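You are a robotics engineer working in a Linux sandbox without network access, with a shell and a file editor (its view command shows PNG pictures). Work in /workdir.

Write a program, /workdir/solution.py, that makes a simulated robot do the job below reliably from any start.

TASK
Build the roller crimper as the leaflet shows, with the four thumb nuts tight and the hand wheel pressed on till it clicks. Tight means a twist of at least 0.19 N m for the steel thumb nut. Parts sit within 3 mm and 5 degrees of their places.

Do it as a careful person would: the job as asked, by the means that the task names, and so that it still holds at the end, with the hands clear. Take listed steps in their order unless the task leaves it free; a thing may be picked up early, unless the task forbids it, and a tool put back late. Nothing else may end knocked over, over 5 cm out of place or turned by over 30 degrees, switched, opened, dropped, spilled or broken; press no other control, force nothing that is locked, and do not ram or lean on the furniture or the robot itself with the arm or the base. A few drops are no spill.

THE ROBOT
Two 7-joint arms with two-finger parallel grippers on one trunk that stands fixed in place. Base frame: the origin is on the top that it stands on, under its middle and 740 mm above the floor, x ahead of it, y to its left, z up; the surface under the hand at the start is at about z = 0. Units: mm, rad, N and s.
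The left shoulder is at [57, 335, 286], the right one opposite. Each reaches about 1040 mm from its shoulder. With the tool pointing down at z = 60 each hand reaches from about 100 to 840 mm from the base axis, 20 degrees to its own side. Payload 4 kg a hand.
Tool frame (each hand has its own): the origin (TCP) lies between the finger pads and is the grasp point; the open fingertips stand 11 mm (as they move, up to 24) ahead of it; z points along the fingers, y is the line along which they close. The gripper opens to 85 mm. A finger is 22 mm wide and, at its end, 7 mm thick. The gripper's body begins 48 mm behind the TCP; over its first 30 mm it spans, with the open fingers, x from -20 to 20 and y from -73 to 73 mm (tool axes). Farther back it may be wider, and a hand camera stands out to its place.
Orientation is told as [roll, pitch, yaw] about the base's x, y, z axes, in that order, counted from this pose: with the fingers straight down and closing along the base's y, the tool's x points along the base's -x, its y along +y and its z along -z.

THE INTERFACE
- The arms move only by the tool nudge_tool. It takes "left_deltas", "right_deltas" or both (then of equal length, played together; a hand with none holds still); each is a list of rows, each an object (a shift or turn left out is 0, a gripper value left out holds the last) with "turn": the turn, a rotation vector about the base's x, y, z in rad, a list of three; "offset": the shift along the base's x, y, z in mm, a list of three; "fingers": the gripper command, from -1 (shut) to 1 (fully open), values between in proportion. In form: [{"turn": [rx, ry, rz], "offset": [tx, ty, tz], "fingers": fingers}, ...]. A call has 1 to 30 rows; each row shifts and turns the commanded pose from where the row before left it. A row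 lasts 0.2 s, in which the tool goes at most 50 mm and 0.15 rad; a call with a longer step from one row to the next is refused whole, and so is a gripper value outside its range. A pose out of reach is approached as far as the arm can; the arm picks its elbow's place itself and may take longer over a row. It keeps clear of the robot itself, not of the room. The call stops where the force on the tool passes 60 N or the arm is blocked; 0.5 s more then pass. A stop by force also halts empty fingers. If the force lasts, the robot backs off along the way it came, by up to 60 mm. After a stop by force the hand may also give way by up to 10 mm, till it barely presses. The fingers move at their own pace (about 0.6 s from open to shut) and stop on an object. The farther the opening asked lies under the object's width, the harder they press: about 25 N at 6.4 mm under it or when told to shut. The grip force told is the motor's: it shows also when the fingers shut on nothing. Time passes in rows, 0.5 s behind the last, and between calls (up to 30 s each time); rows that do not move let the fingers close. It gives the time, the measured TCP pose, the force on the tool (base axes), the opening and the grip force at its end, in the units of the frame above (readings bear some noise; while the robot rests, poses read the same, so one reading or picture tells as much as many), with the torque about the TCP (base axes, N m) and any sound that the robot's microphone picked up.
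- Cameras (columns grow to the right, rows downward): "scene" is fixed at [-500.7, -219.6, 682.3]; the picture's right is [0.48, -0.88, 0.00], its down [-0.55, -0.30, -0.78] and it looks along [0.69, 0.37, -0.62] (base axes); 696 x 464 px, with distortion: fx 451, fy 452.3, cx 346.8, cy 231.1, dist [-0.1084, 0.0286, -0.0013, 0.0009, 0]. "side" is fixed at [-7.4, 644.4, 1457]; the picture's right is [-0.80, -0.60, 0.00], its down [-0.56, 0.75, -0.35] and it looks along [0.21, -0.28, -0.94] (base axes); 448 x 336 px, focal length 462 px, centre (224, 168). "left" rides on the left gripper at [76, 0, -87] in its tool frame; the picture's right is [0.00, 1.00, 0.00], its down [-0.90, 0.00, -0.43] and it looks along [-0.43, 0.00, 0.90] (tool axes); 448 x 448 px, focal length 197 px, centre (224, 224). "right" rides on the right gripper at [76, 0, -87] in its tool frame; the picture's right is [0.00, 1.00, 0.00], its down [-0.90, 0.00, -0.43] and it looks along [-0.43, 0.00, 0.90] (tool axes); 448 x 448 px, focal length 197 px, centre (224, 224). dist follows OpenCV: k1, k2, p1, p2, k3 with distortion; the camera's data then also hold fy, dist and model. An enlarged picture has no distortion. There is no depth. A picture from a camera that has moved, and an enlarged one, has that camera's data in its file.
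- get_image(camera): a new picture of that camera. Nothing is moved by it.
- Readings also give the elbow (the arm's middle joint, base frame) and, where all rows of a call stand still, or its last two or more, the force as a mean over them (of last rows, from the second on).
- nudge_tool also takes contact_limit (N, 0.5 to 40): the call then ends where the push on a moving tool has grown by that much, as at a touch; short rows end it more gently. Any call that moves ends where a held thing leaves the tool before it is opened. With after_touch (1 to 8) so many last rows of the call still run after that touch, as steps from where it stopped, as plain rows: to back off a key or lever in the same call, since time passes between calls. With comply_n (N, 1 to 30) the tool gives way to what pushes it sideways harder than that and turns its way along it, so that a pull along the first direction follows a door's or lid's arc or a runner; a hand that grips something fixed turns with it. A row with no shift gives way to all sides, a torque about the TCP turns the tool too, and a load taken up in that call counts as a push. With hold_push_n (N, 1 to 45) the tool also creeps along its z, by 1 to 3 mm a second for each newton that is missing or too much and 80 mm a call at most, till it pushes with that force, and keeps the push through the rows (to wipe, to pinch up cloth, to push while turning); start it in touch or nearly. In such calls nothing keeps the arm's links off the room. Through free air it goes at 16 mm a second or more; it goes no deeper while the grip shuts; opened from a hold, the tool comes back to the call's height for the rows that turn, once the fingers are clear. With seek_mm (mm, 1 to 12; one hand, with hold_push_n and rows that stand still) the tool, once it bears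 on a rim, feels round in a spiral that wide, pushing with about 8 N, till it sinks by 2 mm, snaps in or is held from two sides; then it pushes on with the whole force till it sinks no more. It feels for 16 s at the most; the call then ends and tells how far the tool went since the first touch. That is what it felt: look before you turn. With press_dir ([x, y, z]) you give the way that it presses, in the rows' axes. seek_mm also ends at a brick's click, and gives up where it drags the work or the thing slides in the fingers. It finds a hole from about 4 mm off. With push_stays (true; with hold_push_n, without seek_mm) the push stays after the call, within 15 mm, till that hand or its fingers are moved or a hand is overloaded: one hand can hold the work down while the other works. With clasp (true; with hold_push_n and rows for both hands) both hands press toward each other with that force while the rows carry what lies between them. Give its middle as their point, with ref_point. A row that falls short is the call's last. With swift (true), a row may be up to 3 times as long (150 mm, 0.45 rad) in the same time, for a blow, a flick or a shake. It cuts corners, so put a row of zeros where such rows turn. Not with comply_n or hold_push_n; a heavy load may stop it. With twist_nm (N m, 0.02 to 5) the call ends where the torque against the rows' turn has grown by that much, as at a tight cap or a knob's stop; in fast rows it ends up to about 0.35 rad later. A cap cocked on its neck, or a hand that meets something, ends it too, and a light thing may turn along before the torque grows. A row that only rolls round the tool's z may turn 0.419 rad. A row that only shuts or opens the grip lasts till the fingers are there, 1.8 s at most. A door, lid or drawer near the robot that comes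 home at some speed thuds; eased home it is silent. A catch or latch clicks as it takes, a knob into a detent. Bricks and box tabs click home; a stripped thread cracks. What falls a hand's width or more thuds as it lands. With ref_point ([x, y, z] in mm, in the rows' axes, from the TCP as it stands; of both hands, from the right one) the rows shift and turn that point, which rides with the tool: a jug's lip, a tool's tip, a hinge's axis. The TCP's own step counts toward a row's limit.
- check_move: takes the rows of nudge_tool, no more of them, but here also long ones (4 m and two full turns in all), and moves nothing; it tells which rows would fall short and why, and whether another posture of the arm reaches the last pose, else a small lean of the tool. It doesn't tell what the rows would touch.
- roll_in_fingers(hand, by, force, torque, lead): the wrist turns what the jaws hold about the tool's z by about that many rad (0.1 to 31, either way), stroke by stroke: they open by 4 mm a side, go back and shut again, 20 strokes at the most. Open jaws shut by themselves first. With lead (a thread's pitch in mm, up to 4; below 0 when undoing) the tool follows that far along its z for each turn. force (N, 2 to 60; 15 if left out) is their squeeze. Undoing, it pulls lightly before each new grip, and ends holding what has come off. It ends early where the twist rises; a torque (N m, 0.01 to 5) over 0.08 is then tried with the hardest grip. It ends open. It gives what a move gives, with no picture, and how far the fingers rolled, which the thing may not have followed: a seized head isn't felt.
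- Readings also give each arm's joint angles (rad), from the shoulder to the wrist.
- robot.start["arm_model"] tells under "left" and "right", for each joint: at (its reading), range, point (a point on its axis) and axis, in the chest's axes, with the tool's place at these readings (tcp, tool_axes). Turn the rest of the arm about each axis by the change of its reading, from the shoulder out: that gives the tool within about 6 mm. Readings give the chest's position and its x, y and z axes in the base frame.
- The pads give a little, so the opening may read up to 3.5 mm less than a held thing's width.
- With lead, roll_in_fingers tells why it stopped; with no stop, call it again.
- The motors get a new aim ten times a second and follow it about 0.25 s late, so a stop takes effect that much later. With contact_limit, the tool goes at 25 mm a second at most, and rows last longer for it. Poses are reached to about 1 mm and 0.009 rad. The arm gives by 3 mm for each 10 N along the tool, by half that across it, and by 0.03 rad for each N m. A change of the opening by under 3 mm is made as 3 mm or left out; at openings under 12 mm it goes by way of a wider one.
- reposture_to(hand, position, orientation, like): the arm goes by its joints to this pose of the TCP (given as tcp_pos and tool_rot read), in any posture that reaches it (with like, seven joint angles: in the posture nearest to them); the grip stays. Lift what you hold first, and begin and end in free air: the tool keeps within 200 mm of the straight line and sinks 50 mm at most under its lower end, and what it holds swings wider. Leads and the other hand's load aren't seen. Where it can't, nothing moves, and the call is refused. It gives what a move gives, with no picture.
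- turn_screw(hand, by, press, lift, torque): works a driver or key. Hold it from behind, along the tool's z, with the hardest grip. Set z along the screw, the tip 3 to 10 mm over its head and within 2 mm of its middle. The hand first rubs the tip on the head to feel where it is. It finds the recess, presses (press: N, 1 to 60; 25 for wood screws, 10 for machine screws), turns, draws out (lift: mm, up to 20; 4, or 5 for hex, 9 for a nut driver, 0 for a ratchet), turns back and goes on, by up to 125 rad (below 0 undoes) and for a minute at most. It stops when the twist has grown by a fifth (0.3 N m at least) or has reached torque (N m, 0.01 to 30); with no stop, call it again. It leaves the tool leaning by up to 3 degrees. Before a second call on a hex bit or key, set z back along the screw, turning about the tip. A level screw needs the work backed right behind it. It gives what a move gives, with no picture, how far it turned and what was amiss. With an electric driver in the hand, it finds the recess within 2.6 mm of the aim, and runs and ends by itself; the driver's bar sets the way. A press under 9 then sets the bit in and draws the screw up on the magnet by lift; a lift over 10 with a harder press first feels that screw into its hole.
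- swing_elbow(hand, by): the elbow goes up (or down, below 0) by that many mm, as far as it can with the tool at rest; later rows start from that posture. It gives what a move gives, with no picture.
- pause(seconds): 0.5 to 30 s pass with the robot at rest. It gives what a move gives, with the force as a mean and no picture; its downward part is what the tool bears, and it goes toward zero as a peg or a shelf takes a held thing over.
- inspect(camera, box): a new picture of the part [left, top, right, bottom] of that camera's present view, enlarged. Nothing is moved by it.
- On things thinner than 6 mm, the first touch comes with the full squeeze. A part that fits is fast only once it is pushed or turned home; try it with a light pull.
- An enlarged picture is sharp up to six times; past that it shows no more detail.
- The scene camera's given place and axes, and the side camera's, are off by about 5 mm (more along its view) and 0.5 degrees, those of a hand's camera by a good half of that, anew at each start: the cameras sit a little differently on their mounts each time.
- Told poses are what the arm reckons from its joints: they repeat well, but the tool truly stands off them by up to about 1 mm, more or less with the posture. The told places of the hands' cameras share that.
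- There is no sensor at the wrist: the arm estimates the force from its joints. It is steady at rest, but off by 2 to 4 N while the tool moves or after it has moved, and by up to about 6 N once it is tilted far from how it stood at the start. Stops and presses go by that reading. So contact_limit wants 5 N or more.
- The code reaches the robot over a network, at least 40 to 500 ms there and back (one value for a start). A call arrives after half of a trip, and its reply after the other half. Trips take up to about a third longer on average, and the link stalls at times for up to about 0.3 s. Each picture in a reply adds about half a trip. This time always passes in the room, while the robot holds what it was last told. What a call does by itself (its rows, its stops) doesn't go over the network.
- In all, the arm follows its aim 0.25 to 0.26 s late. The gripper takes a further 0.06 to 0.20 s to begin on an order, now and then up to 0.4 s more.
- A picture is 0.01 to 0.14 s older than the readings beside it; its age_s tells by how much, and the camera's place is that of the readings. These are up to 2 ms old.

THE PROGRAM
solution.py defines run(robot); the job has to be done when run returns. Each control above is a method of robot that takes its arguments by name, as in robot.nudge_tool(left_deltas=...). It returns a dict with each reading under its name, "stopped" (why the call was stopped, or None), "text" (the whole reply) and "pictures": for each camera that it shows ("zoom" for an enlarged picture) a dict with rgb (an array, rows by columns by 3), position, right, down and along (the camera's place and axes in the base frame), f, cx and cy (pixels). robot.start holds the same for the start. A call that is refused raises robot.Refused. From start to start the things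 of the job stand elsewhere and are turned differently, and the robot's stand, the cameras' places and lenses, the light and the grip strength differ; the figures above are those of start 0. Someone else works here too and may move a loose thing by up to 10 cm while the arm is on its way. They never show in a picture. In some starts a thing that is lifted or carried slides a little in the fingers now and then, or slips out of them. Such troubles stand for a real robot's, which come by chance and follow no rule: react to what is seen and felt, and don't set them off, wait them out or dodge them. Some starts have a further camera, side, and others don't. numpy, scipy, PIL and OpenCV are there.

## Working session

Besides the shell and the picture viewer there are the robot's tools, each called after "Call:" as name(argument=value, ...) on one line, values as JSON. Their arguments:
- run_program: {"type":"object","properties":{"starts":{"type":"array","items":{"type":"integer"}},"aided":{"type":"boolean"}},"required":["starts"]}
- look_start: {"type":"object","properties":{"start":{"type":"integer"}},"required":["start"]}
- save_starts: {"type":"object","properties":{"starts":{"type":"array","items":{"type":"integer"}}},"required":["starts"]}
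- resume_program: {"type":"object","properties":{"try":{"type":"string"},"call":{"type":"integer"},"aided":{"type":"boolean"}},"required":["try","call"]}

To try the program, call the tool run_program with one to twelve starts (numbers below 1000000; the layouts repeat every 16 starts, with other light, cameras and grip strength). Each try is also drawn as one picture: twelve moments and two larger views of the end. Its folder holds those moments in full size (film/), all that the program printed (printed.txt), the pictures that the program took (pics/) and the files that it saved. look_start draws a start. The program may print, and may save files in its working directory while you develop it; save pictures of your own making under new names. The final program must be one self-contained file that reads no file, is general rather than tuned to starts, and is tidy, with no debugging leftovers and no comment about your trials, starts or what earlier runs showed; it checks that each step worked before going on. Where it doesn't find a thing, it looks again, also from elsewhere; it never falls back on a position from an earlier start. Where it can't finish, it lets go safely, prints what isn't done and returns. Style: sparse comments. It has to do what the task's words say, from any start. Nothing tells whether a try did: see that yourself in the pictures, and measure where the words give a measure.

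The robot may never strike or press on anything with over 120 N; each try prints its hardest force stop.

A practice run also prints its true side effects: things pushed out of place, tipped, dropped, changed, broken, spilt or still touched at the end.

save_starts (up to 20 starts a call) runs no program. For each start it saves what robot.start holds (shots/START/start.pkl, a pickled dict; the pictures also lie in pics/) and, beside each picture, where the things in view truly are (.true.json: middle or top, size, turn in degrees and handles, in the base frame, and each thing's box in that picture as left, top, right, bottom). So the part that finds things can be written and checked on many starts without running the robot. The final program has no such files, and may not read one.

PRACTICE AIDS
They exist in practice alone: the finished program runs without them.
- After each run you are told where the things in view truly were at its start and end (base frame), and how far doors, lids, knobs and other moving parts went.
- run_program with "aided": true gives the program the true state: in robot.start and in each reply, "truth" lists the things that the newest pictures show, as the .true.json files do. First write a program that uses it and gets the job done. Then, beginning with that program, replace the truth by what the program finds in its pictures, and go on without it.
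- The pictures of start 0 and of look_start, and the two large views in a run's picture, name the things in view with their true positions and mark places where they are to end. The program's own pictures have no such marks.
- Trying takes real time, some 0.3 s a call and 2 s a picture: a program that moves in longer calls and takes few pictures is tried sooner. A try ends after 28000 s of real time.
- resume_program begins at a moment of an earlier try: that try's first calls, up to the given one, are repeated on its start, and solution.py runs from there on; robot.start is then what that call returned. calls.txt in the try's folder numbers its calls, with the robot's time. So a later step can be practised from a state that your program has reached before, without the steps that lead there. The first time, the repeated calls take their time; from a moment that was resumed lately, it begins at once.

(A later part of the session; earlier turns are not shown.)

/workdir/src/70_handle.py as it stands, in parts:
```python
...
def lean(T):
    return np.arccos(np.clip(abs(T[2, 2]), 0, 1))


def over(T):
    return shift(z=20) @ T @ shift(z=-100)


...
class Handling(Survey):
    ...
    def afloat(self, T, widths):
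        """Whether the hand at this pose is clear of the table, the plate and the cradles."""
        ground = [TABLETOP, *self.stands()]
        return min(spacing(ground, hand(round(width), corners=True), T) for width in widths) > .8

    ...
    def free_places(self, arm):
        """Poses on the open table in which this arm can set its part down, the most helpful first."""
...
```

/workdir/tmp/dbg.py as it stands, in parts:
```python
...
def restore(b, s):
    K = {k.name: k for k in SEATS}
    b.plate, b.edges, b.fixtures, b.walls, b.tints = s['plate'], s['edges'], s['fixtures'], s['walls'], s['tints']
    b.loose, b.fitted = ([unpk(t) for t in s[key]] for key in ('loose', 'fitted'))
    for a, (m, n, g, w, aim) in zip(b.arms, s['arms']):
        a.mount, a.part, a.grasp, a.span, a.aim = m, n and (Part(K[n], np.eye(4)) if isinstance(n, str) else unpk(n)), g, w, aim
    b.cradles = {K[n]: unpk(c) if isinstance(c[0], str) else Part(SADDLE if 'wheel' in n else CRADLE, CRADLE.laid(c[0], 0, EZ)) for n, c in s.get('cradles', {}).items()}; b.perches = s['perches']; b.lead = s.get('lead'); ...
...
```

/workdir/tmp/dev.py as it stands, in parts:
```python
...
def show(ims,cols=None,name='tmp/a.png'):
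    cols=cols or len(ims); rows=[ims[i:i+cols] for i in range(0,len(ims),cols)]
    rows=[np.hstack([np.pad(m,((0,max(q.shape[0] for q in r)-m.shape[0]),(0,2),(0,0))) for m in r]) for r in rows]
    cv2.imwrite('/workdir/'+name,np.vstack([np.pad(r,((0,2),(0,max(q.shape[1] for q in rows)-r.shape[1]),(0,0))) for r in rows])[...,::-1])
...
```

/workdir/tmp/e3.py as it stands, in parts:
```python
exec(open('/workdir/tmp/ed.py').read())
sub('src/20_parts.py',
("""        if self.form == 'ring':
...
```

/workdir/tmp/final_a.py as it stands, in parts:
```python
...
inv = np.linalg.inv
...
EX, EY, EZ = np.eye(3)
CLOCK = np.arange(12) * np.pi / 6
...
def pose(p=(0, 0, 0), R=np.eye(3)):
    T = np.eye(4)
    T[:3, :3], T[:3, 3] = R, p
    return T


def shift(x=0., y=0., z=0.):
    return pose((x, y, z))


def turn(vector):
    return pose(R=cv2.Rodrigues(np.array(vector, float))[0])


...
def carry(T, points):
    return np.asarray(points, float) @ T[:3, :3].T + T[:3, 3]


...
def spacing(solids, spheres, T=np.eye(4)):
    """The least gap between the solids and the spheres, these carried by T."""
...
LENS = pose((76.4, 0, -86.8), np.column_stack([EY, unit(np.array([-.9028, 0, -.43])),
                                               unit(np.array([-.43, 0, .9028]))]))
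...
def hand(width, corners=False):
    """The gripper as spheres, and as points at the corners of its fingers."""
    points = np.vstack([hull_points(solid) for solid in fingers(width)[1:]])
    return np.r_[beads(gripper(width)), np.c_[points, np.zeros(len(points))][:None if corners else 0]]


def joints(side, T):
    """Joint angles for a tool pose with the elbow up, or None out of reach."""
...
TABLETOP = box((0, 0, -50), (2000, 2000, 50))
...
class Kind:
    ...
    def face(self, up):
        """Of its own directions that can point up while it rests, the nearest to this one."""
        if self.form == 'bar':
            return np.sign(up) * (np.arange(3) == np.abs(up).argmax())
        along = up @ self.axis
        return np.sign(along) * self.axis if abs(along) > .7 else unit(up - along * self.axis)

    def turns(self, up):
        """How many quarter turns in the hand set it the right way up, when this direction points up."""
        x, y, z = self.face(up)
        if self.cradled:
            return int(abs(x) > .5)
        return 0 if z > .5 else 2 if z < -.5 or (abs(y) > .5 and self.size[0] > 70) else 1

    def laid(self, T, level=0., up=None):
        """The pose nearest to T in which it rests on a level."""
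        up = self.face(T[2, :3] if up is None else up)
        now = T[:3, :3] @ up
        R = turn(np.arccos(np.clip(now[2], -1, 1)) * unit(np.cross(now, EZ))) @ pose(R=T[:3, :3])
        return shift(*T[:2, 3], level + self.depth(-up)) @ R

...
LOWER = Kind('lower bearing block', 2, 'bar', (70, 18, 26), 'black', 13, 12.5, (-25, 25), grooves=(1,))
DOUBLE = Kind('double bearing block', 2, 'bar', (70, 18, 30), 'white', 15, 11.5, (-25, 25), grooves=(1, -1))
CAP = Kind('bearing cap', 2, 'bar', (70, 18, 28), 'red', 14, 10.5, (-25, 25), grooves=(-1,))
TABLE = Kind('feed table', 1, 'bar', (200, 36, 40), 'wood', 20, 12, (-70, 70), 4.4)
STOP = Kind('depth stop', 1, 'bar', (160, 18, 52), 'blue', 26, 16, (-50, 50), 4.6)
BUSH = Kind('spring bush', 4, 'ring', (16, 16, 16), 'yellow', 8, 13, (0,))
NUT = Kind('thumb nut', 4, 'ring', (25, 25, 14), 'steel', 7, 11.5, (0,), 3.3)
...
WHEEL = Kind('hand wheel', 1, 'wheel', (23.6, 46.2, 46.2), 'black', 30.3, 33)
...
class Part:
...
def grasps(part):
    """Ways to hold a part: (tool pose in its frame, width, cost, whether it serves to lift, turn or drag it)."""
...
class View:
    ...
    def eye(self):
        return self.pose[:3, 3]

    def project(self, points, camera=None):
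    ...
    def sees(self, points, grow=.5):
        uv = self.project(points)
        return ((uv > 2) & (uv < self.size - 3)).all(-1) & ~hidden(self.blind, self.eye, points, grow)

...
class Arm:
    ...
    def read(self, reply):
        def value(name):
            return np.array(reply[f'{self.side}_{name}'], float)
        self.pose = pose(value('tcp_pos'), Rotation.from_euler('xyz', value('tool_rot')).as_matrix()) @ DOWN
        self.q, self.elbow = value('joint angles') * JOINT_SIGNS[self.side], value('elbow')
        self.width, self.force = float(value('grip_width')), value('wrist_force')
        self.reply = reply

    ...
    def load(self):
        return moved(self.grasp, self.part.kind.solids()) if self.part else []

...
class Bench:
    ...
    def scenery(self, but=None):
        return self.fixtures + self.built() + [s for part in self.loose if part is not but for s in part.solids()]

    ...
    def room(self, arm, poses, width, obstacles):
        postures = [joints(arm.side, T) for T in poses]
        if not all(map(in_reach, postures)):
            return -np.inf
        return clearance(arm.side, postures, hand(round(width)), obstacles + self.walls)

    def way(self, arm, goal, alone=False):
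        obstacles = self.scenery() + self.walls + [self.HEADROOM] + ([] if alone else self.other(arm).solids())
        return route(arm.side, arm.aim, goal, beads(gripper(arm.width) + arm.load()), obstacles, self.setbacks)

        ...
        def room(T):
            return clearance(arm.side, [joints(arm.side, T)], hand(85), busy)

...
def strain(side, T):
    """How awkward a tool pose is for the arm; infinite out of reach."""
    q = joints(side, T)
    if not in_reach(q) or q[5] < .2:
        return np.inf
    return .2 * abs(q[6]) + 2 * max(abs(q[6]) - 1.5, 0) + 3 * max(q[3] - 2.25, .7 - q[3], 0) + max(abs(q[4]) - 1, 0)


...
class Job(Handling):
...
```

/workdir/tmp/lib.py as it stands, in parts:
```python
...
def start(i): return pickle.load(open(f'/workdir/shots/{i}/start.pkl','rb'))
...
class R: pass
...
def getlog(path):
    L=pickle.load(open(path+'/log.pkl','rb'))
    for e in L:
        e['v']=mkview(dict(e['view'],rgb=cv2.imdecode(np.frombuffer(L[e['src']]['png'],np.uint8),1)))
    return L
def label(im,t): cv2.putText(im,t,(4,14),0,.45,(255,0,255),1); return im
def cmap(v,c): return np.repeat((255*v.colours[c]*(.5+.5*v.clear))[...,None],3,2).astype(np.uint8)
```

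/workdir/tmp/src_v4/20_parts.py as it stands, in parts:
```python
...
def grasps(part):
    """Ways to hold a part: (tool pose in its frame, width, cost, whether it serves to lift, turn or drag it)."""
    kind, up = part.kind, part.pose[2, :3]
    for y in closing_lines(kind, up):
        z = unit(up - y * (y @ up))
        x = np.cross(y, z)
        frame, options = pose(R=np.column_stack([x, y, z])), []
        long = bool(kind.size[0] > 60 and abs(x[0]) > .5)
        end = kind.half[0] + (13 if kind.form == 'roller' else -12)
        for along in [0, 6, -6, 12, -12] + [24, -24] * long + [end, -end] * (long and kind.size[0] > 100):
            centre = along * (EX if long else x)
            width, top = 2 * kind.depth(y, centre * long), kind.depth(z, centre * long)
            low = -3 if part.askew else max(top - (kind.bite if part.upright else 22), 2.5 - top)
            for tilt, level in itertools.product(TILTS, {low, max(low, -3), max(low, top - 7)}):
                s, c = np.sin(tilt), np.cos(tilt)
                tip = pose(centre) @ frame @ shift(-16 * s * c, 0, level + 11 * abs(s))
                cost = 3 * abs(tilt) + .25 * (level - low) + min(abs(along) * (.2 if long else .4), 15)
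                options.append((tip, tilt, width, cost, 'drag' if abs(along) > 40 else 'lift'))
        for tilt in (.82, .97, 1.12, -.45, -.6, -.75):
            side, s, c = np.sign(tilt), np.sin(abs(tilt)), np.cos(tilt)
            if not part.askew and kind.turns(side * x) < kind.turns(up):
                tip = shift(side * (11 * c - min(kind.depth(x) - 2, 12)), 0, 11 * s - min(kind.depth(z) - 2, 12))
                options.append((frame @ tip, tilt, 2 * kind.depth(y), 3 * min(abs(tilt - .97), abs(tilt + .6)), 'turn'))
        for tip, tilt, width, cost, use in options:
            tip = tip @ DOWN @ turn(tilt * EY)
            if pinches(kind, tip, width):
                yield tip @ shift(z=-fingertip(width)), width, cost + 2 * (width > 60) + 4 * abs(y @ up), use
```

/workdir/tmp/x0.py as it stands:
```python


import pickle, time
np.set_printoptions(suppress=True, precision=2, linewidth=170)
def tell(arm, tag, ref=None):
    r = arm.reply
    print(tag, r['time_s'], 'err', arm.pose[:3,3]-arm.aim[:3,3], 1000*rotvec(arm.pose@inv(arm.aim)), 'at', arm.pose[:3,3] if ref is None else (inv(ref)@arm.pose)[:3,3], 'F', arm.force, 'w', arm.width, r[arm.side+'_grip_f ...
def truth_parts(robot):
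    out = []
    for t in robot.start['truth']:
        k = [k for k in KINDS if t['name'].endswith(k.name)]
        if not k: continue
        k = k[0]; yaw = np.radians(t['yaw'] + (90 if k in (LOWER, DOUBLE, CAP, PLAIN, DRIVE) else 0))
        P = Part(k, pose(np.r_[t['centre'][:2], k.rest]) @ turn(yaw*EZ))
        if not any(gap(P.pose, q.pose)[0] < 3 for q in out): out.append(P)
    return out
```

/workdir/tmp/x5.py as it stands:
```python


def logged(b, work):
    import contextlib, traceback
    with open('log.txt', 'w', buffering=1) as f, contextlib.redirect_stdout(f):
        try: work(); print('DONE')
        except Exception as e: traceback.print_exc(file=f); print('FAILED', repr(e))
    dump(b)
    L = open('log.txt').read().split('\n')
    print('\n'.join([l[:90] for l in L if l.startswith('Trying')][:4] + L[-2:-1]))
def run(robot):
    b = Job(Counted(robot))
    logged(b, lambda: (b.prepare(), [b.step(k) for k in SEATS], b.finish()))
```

```bash
cd /workdir && cat > tmp/t19.py <<'E'
exec(open('/workdir/tmp/lib.py').read())
for kind in (NUT,BUSH,LOWER,CAP,DOUBLE,TABLE,STOP,WHEEL):
  for name,up in (('down',-EZ),('y',EY),('x',EX)):
    if kind.form=='ring' and name=='y': continue
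    if not kind.turns(up): continue
    part=Part(kind,kind.laid(shift(300,-100),0,up)); seen={}
    for g,w,c,use in grasps(part):
        if use!='turn': continue
        T=part.pose@g; grasp=inv(g)
        before=spacing([TABLETOP],hand(round(w),corners=True),T)
        ups=[kind.face(-(turn(t*EY)@grasp)[2,:3]) for t in (0,.6,-.6)]
        u=min(ups,key=kind.turns); T2=kind.laid(np.eye(4),0,u)@g
        after=spacing([TABLETOP],hand(round(w),corners=True),T2)
        cam=np.sign((T@LENS)[2,3]-(T@shift(z=-87))[2,3])
        seen[(round(lean(T),2),int(cam),round(w))]=(round(before,1),round(after,1),round(lean(T2),2),kind.turns(up),kind.turns(u))
    print(kind.name,name,{tuple(map(float,k)):tuple(map(float,v)) for k,v in seen.items()})
E
python3 tmp/t19.py | cut -c1-420; sed -n 1,60p runs/039_start116/calls.txt | awk '{printf "%s %s %s; ", $1,$2,substr($4,1,4)}'
```

```text
thumb nut down {}
thumb nut x {(0.82, 1.0, 25.0): (2.0, 2.0, 0.75, 1.0, 0.0), (0.97, 1.0, 25.0): (2.0, 2.0, 0.6, 1.0, 0.0), (1.12, 1.0, 25.0): (2.0, 2.0, 0.45, 1.0, 0.0), (0.45, -1.0, 25.0): (2.0, 2.0, 1.12, 1.0, 0.0), (0.6, -1.0, 25.0): (2.0, 2.0, 0.97, 1.0, 0.0), (0.75, -1.0, 25.0): (2.0, 2.0, 0.82, 1.0, 0.0)}
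spring bush down {}
spring bush x {(0.82, 1.0, 16.0): (2.0, 2.0, 0.75, 1.0, 0.0), (0.97, 1.0, 16.0): (2.0, 2.0, 0.6, 1.0, 0.0), (1.12, 1.0, 16.0): (2.0, 2.0, 0.45, 1.0, 0.0), (0.45, -1.0, 16.0): (2.0, 2.0, 1.12, 1.0, 0.0), (0.6, -1.0, 16.0): (2.0, 2.0, 0.97, 1.0, 0.0), (0.75, -1.0, 16.0): (2.0, 2.0, 0.82, 1.0, 0.0)}
lower bearing block down {}
lower bearing block y {(0.82, 1.0, 70.0): (2.0, 2.0, 0.75, 1.0, 0.0), (0.97, 1.0, 70.0): (2.0, 2.0, 0.6, 1.0, 0.0), (1.12, 1.0, 70.0): (2.0, 2.0, 0.45, 1.0, 0.0), (0.45, -1.0, 70.0): (2.0, 2.0, 1.12, 1.0, 0.0), (0.6, -1.0, 70.0): (2.0, 2.0, 0.97, 1.0, 0.0), (0.75, -1.0, 70.0): (2.0, 2.0, 0.82, 1.0, 0.0)}
lower bearing block x {(0.45, -1.0, 18.0): (23.0, 2.0, 1.12, 1.0, 0.0), (0.6, -1.0, 18.0): (23.0, 2.0, 0.97, 1.0, 0.0), (0.75, -1.0, 18.0): (23.0, 2.0, 0.82, 1.0, 0.0), (0.82, 1.0, 18.0): (23.0, 2.0, 0.75, 1.0, 0.0), (0.97, 1.0, 18.0): (23.0, 2.0, 0.6, 1.0, 0.0), (1.12, 1.0, 18.0): (23.0, 2.0, 0.45, 1.0, 0.0)}
bearing cap down {}
bearing cap y {(0.82, 1.0, 70.0): (2.0, 2.0, 0.75, 1.0, 0.0), (0.97, 1.0, 70.0): (2.0, 2.0, 0.6, 1.0, 0.0), (1.12, 1.0, 70.0): (2.0, 2.0, 0.45, 1.0, 0.0), (0.45, -1.0, 70.0): (2.0, 2.0, 1.12, 1.0, 0.0), (0.6, -1.0, 70.0): (2.0, 2.0, 0.97, 1.0, 0.0), (0.75, -1.0, 70.0): (2.0, 2.0, 0.82, 1.0, 0.0)}
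bearing cap x {(0.45, -1.0, 18.0): (23.0, 2.0, 1.12, 1.0, 0.0), (0.6, -1.0, 18.0): (23.0, 2.0, 0.97, 1.0, 0.0), (0.75, -1.0, 18.0): (23.0, 2.0, 0.82, 1.0, 0.0), (0.82, 1.0, 18.0): (23.0, 2.0, 0.75, 1.0, 0.0), (0.97, 1.0, 18.0): (23.0, 2.0, 0.6, 1.0, 0.0), (1.12, 1.0, 18.0): (23.0, 2.0, 0.45, 1.0, 0.0)}
double bearing block down {}
double bearing block y {(0.82, 1.0, 70.0): (2.0, 3.0, 0.75, 1.0, 0.0), (0.97, 1.0, 70.0): (2.0, 3.0, 0.6, 1.0, 0.0), (1.12, 1.0, 70.0): (2.0, 3.0, 0.45, 1.0, 0.0), (0.45, -1.0, 70.0): (2.0, 3.0, 1.12, 1.0, 0.0), (0.6, -1.0, 70.0): (2.0, 3.0, 0.97, 1.0, 0.0), (0.75, -1.0, 70.0): (2.0, 3.0, 0.82, 1.0, 0.0)}
double bearing block x {(0.45, -1.0, 18.0): (23.0, 3.0, 1.12, 1.0, 0.0), (0.6, -1.0, 18.0): (23.0, 3.0, 0.97, 1.0, 0.0), (0.75, -1.0, 18.0): (23.0, 3.0, 0.82, 1.0, 0.0), (0.82, 1.0, 18.0): (23.0, 3.0, 0.75, 1.0, 0.0), (0.97, 1.0, 18.0): (23.0, 3.0, 0.6, 1.0, 0.0), (1.12, 1.0, 18.0): (23.0, 3.0, 0.45, 1.0, 0.0)}
feed table down {}
feed table y {(0.82, 1.0, 40.0): (6.0, 88.0, 0.75, 2.0, 1.0), (0.97, 1.0, 40.0): (6.0, 88.0, 0.6, 2.0, 1.0), (1.12, 1.0, 40.0): (6.0, 88.0, 0.45, 2.0, 1.0), (0.45, -1.0, 40.0): (6.0, 88.0, 1.12, 2.0, 1.0), (0.6, -1.0, 40.0): (6.0, 88.0, 0.97, 2.0, 1.0), (0.75, -1.0, 40.0): (6.0, 88.0, 0.82, 2.0, 1.0)}
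feed table x {(0.45, -1.0, 36.0): (88.0, 8.0, 1.12, 1.0, 0.0), (0.6, -1.0, 36.0): (88.0, 8.0, 0.97, 1.0, 0.0), (0.75, -1.0, 36.0): (88.0, 8.0, 0.82, 1.0, 0.0), (0.82, 1.0, 36.0): (88.0, 8.0, 0.75, 1.0, 0.0), (0.97, 1.0, 36.0): (88.0, 8.0, 0.6, 1.0, 0.0), (1.12, 1.0, 36.0): (88.0, 8.0, 0.45, 1.0, 0.0)}
depth stop down {}
depth stop y {(0.82, 1.0, 52.0): (2.0, 68.0, 0.75, 2.0, 1.0), (0.97, 1.0, 52.0): (2.0, 68.0, 0.6, 2.0, 1.0), (1.12, 1.0, 52.0): (2.0, 68.0, 0.45, 2.0, 1.0), (0.45, -1.0, 52.0): (2.0, 68.0, 1.12, 2.0, 1.0), (0.6, -1.0, 52.0): (2.0, 68.0, 0.97, 2.0, 1.0), (0.75, -1.0, 52.0): (2.0, 68.0, 0.82, 2.0, 1.0)}
depth stop x {(0.45, -1.0, 18.0): (68.0, 14.0, 1.12, 1.0, 0.0), (0.6, -1.0, 18.0): (68.0, 14.0, 0.97, 1.0, 0.0), (0.75, -1.0, 18.0): (68.0, 14.0, 0.82, 1.0, 0.0), (0.82, 1.0, 18.0): (68.0, 14.0, 0.75, 1.0, 0.0), (0.97, 1.0, 18.0): (68.0, 14.0, 0.6, 1.0, 0.0), (1.12, 1.0, 18.0): (68.0, 14.0, 0.45, 1.0, 0.0)}
hand wheel x {(0.82, 1.0, 46.0): (2.0, 11.1, 0.75, 1.0, 0.0), (0.97, 1.0, 46.0): (2.0, 11.1, 0.6, 1.0, 0.0), (1.12, 1.0, 46.0): (2.0, 11.1, 0.45, 1.0, 0.0), (0.45, -1.0, 46.0): (2.0, 11.1, 1.12, 1.0, 0.0), (0.6, -1.0, 46.0): (2.0, 11.1, 0.97, 1.0, 0.0), (0.75, -1.0, 46.0): (2.0, 11.1, 0.82, 1.0, 0.0)}
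1 1.2 nudg; 2 9.6 repo; 3 10.9 nudg; 4 19.1 repo; 5 30.5 nudg; 6 30.5 insp; 7 34.9 nudg; 8 35.0 insp; 9 39.4 nudg; 10 39.4 insp; 11 42.7 nudg; 12 46.1 nudg; 13 46.2 insp; 14 50.6 nudg; 15 50.6 insp; 16 55.0 nudg; 17 57.6 swin; 18 57.7 insp; 19 64.0 nudg; 20 64.2 get_; 21 66.3 nudg; 22 66.4 get_; 23 75.2 nudg; 24 75.3 insp; 25 76.4 nudg; 26 80.2 nudg; 27 81.3 nudg; 28 82.1 nudg; 29 84.2 nudg; 30 90.8 nudg; 31 92.6 swin; 32 93.5 nudg; 33 93.6 insp; 34 93.8 insp; 35 94.7 nudg; 36 101.3 nudg; 37 102.3 nudg; 38 104.1 nudg; 39 104.1 insp; 40 109.7 nudg; 41 109.8 insp; 42 111.0 nudg; 43 114.3 nudg; 44 115.5 nudg; 45 116.3 nudg; 46 117.8 nudg; 47 118.8 nudg; 48 122.0 nudg; 49 127.1 nudg; 50 133.8 nudg; 51 138.6 nudg; 52 138.7 get_; 53 138.8 insp; 54 141.0 nudg; 55 141.0 get_; 56 141.2 get_; 57 143.5 nudg; 58 143.6 get_; 59 146.6 nudg; 60 146.7 get_; 
```

```bash
cd /workdir && cat > tmp/t20.py <<'E'
exec(open('/workdir/tmp/lib.py').read()); exec(open('/workdir/tmp/dbg.py').read())
def trace(*a): pass
S=pickle.load(open('/workdir/runs/043_start112/states.pkl','rb'))
r=R(); r.start=start(0); b=Job(r); restore(b,S[511])
part=[p for p in b.loose if p.kind is NUT and not p.upright][0]
plan=b.plan(part); arm=plan.arm; print(arm.side,lean(plan.tool),plan.use)
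b.loose.remove(part); arm.part,arm.span,arm.grasp=part,plan.span,inv(plan.grasp); arm.aim=arm.pose=plan.hover; arm.width=25
for place in itertools.islice(b.free_places(arm),12):
    T=place@inv(arm.grasp)
    print(place[:3,3].round(),place[2,:3].round(2),round(lean(T),2),round(strain(arm.side,T),2),bool(b.way(arm,over(T),alone=True)))
rest=NUT.laid(np.eye(4),0,EZ)
for yaw in CLOCK:
    T=shift(200,0)@turn(yaw*EZ)@rest@inv(arm.grasp)
    print(round(yaw,2),joints(arm.side,T),strain(arm.side,T),b.afloat(shift(z=1.5)@T,[25]),b.room(arm,[T,over(T)],35,b.scenery()))
E
python3 tmp/t20.py
```

```text
left 0.44999999999999984 turn
[189.  -6.  12.] [-1. -0.  0.] 0.45 0.03 True
[260. -42.  12.] [-1. -0.  0.] 0.45 0.0 True
[172.  12.  12.] [-1. -0.  0.] 0.45 0.03 True
[189. -42.  12.] [-1. -0.  0.] 0.45 0.02 True
[172. -59.  12.] [-1. -0.  0.] 0.45 0.03 True
[242. -95.  12.] [-1. -0.  0.] 0.45 0.05 True
[189. -77.  12.] [-1. -0.  0.] 0.45 0.08 True
[260. 277.  12.] [-1. -0.  0.] 0.45 0.01 True
[243. 259.  12.] [-1. -0.  0.] 0.45 0.01 True
[154. -77.  12.] [-1. -0.  0.] 0.45 0.02 True
[207. 188.  12.] [-1. -0.  0.] 0.45 0.04 True
[154. 100.  12.] [-1. -0.  0.] 0.45 0.01 True
0.0 [-2.01  1.12  0.    2.07  1.15  1.1   3.1 ] inf True -inf
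0.52 [-1.81  1.16  0.    1.64  0.73  1.37 -2.89] inf True -inf
1.05 [-1.58  1.27  0.    1.25  0.46  1.68 -2.85] inf True -inf
1.57 [-1.35  1.36  0.    0.97  0.21  1.92 -2.97] inf True -inf
2.09 [-1.11  1.39  0.    0.89 -0.07  1.98  3.09] inf True -inf
2.62 [-0.88  1.32  0.    1.08 -0.33  1.82  2.9 ] inf True -inf
3.14 [-0.65  1.21  0.    1.43 -0.58  1.53  2.85] inf True -inf
3.67 [-0.43  1.13  0.    1.84 -0.9   1.23  2.99] inf True -inf
4.19 [-0.26  1.15  0.    2.27 -1.45  1.07 -2.83] inf True -inf
4.71 [-0.25  1.52  0.    2.69  1.06 -1.56  1.02] inf True -inf
5.24 None inf True -inf
5.76 [-2.13  1.27  0.    2.5  -1.32 -1.19 -0.69] inf True -inf
```

```bash
cd /workdir && python3 - <<'E'
p='src/20_parts.py'; s=open(p).read()
s=s.replace("for tilt in (.82, .97, 1.12, -.45, -.6, -.75):","for tilt in (.82, .97, 1.12, -.6, -.75):")
s=s.replace("3 * min(abs(tilt - .97), abs(tilt + .6)), 'turn'","3 * min(abs(tilt - .9), abs(tilt + .7)), 'turn'")
open(p,'w').write(s)
E
cat > tmp/t21.py <<'E'
exec(open('/workdir/tmp/lib.py').read()); exec(open('/workdir/tmp/dbg.py').read())
def trace(*a): pass
S=pickle.load(open('/workdir/runs/043_start121/states.pkl','rb'))
r=R(); r.start=start(9); b=Job(r); restore(b,S[317])
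print(b.edges, carry(inv(b.plate),(738,-286,7)))
L=getlog('/workdir/runs/043_start121'); ims=[]
P=np.array([738,-286,7.])
for i,e in enumerate(L):
    if e['tag']=='overview' and i<124 and e['v'].sees(P[None])[0]:
        v=e['v']; u=v.project(P).astype(int); x,y=np.clip(u-40,0,v.size-80)
        for im in (v.rgb.astype(np.uint8),cmap(v,'yellow')):
            ims.append(label(cv2.resize(im[y:y+80,x:x+80],(200,200),interpolation=cv2.INTER_NEAREST),str(i)))
show(ims[:18],6)
import collections
for f in sorted(glob.glob('/workdir/runs/0[34][3569]*/states.pkl')):
    s=list(pickle.load(open(f,'rb')).values())[0]; print(f.split('/')[3],s['plate'][:2,3].round(),s['edges'].ravel())
E
python3 tmp/t21.py
```

```text
[[-670. -430.]
 [ 630.  380.]] [435.45 369.55   7.  ]
033_start8 [219. -99.] [-630. -440.  630.  400.]
035_start48 [366. 128.] [-630. -430.  630.  390.]
035_start51 [268. 150.] [-630. -430.  620.  380.]
035_start55 [318. 200.] [-630. -430.  620.  390.]
035_start56 [218. -99.] [-630. -440.  630.  380.]
035_start57 [368. 150.] [-630. -430.  630.  390.]
035_start61 [318. 201.] [-630. -430.  620.  380.]
036_start56 [218. -99.] [-630. -440.  630.  380.]
036_start65 [369. 150.] [-620. -430.  630.  370.]
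036_start66 [369. 150.] [-640. -430.  620.  390.]
036_start68 [369. 151.] [-620. -420.  630.  390.]
036_start69 [367. 151.] [-630. -420.  620.  400.]
036_start70 [367. 129.] [-630. -430.  640.  390.]
036_start72 [218. -99.] [-530. -430.  630.  380.]
036_start74 [368. 150.] [-640. -430.  630.  380.]
036_start75 [318. 200.] [-620. -430.  630.  380.]
036_start76 [367. 149.] [-640. -430.  630.  380.]
036_start78 [368. 150.] [-630. -420.  630.  390.]
036_start79 [367. 151.] [-630. -430.  630.  380.]
043_start112 [366. 128.] [-630. -430.  630.  390.]
043_start116 [368. 150.] [-700. -420.  620.  380.]
043_start120 [ 218. -100.] [-630. -430.  630.  390.]
043_start121 [368. 149.] [-670. -430.  630.  380.]
```

View /workdir/tmp/a.png

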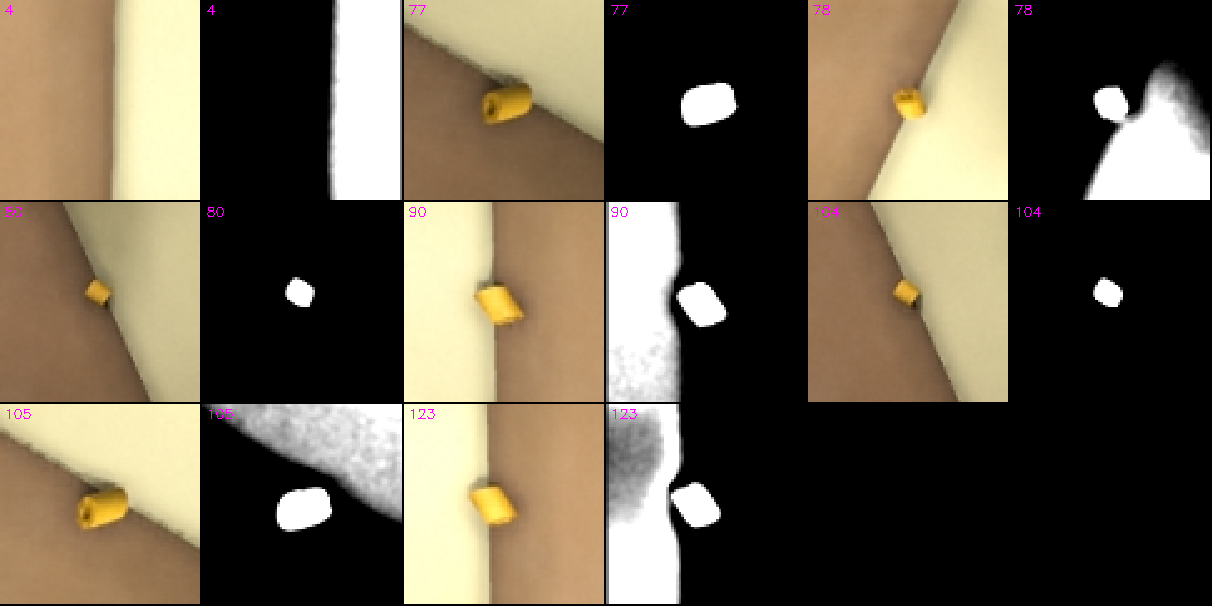

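```bash
cd /workdir && ls && wc -l src/*.py && cat final.sh build.sh resume.sh && ls runs | tail -30
```

```text
build.sh
final.sh
pics
resume.sh
runs
shots
solution.py
src
start0
tmp
   263 src/10_base.py
   198 src/20_parts.py
   320 src/30_vision.py
   264 src/40_find.py
   170 src/50_arm.py
   166 src/60_bench.py
   240 src/65_survey.py
   286 src/70_handle.py
   259 src/80_job.py
  2166 total
#!/bin/bash
# the program without its development lines
cd /workdir; cat src/*.py | grep -v '#dbg' > solution.py; python3 -c "compile(open('solution.py').read(),'s','exec')" && wc -l solution.py
#!/bin/bash
# usage: build.sh [dev files appended]
cd /workdir; cat src/*.py "$@" > solution.py; python3 -c "compile(open('solution.py').read(),'s','exec')" && wc -l solution.py
#!/bin/bash
# usage: resume.sh run call devfile   -> embeds saved state
cd /workdir; python3 - "$1" "$2" > tmp/_state.py <<'EOP'
import pickle,sys
print("\nCALL = %s\nSTATE = pickle.loads(bytes.fromhex('%s'))"%(sys.argv[2],pickle.dumps(pickle.load(open(f'runs/{sys.argv[1]}/states.pkl','rb'))[int(sys.argv[2])]).hex()))
EOP
./build.sh tmp/dbg.py tmp/_state.py tmp/x5.py "${@:3}"
036_start69
036_start70
036_start72
036_start74
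036_start75
036_start76
036_start78
036_start79
037_start51
038_start51
039_start112
039_start113
039_start114
039_start115
039_start116
039_start117
039_start118
039_start119
039_start120
039_start121
039_start122
039_start123
040_start112
040_start121
041_start121
042_start121
043_start112
043_start116
043_start120
043_start121
```

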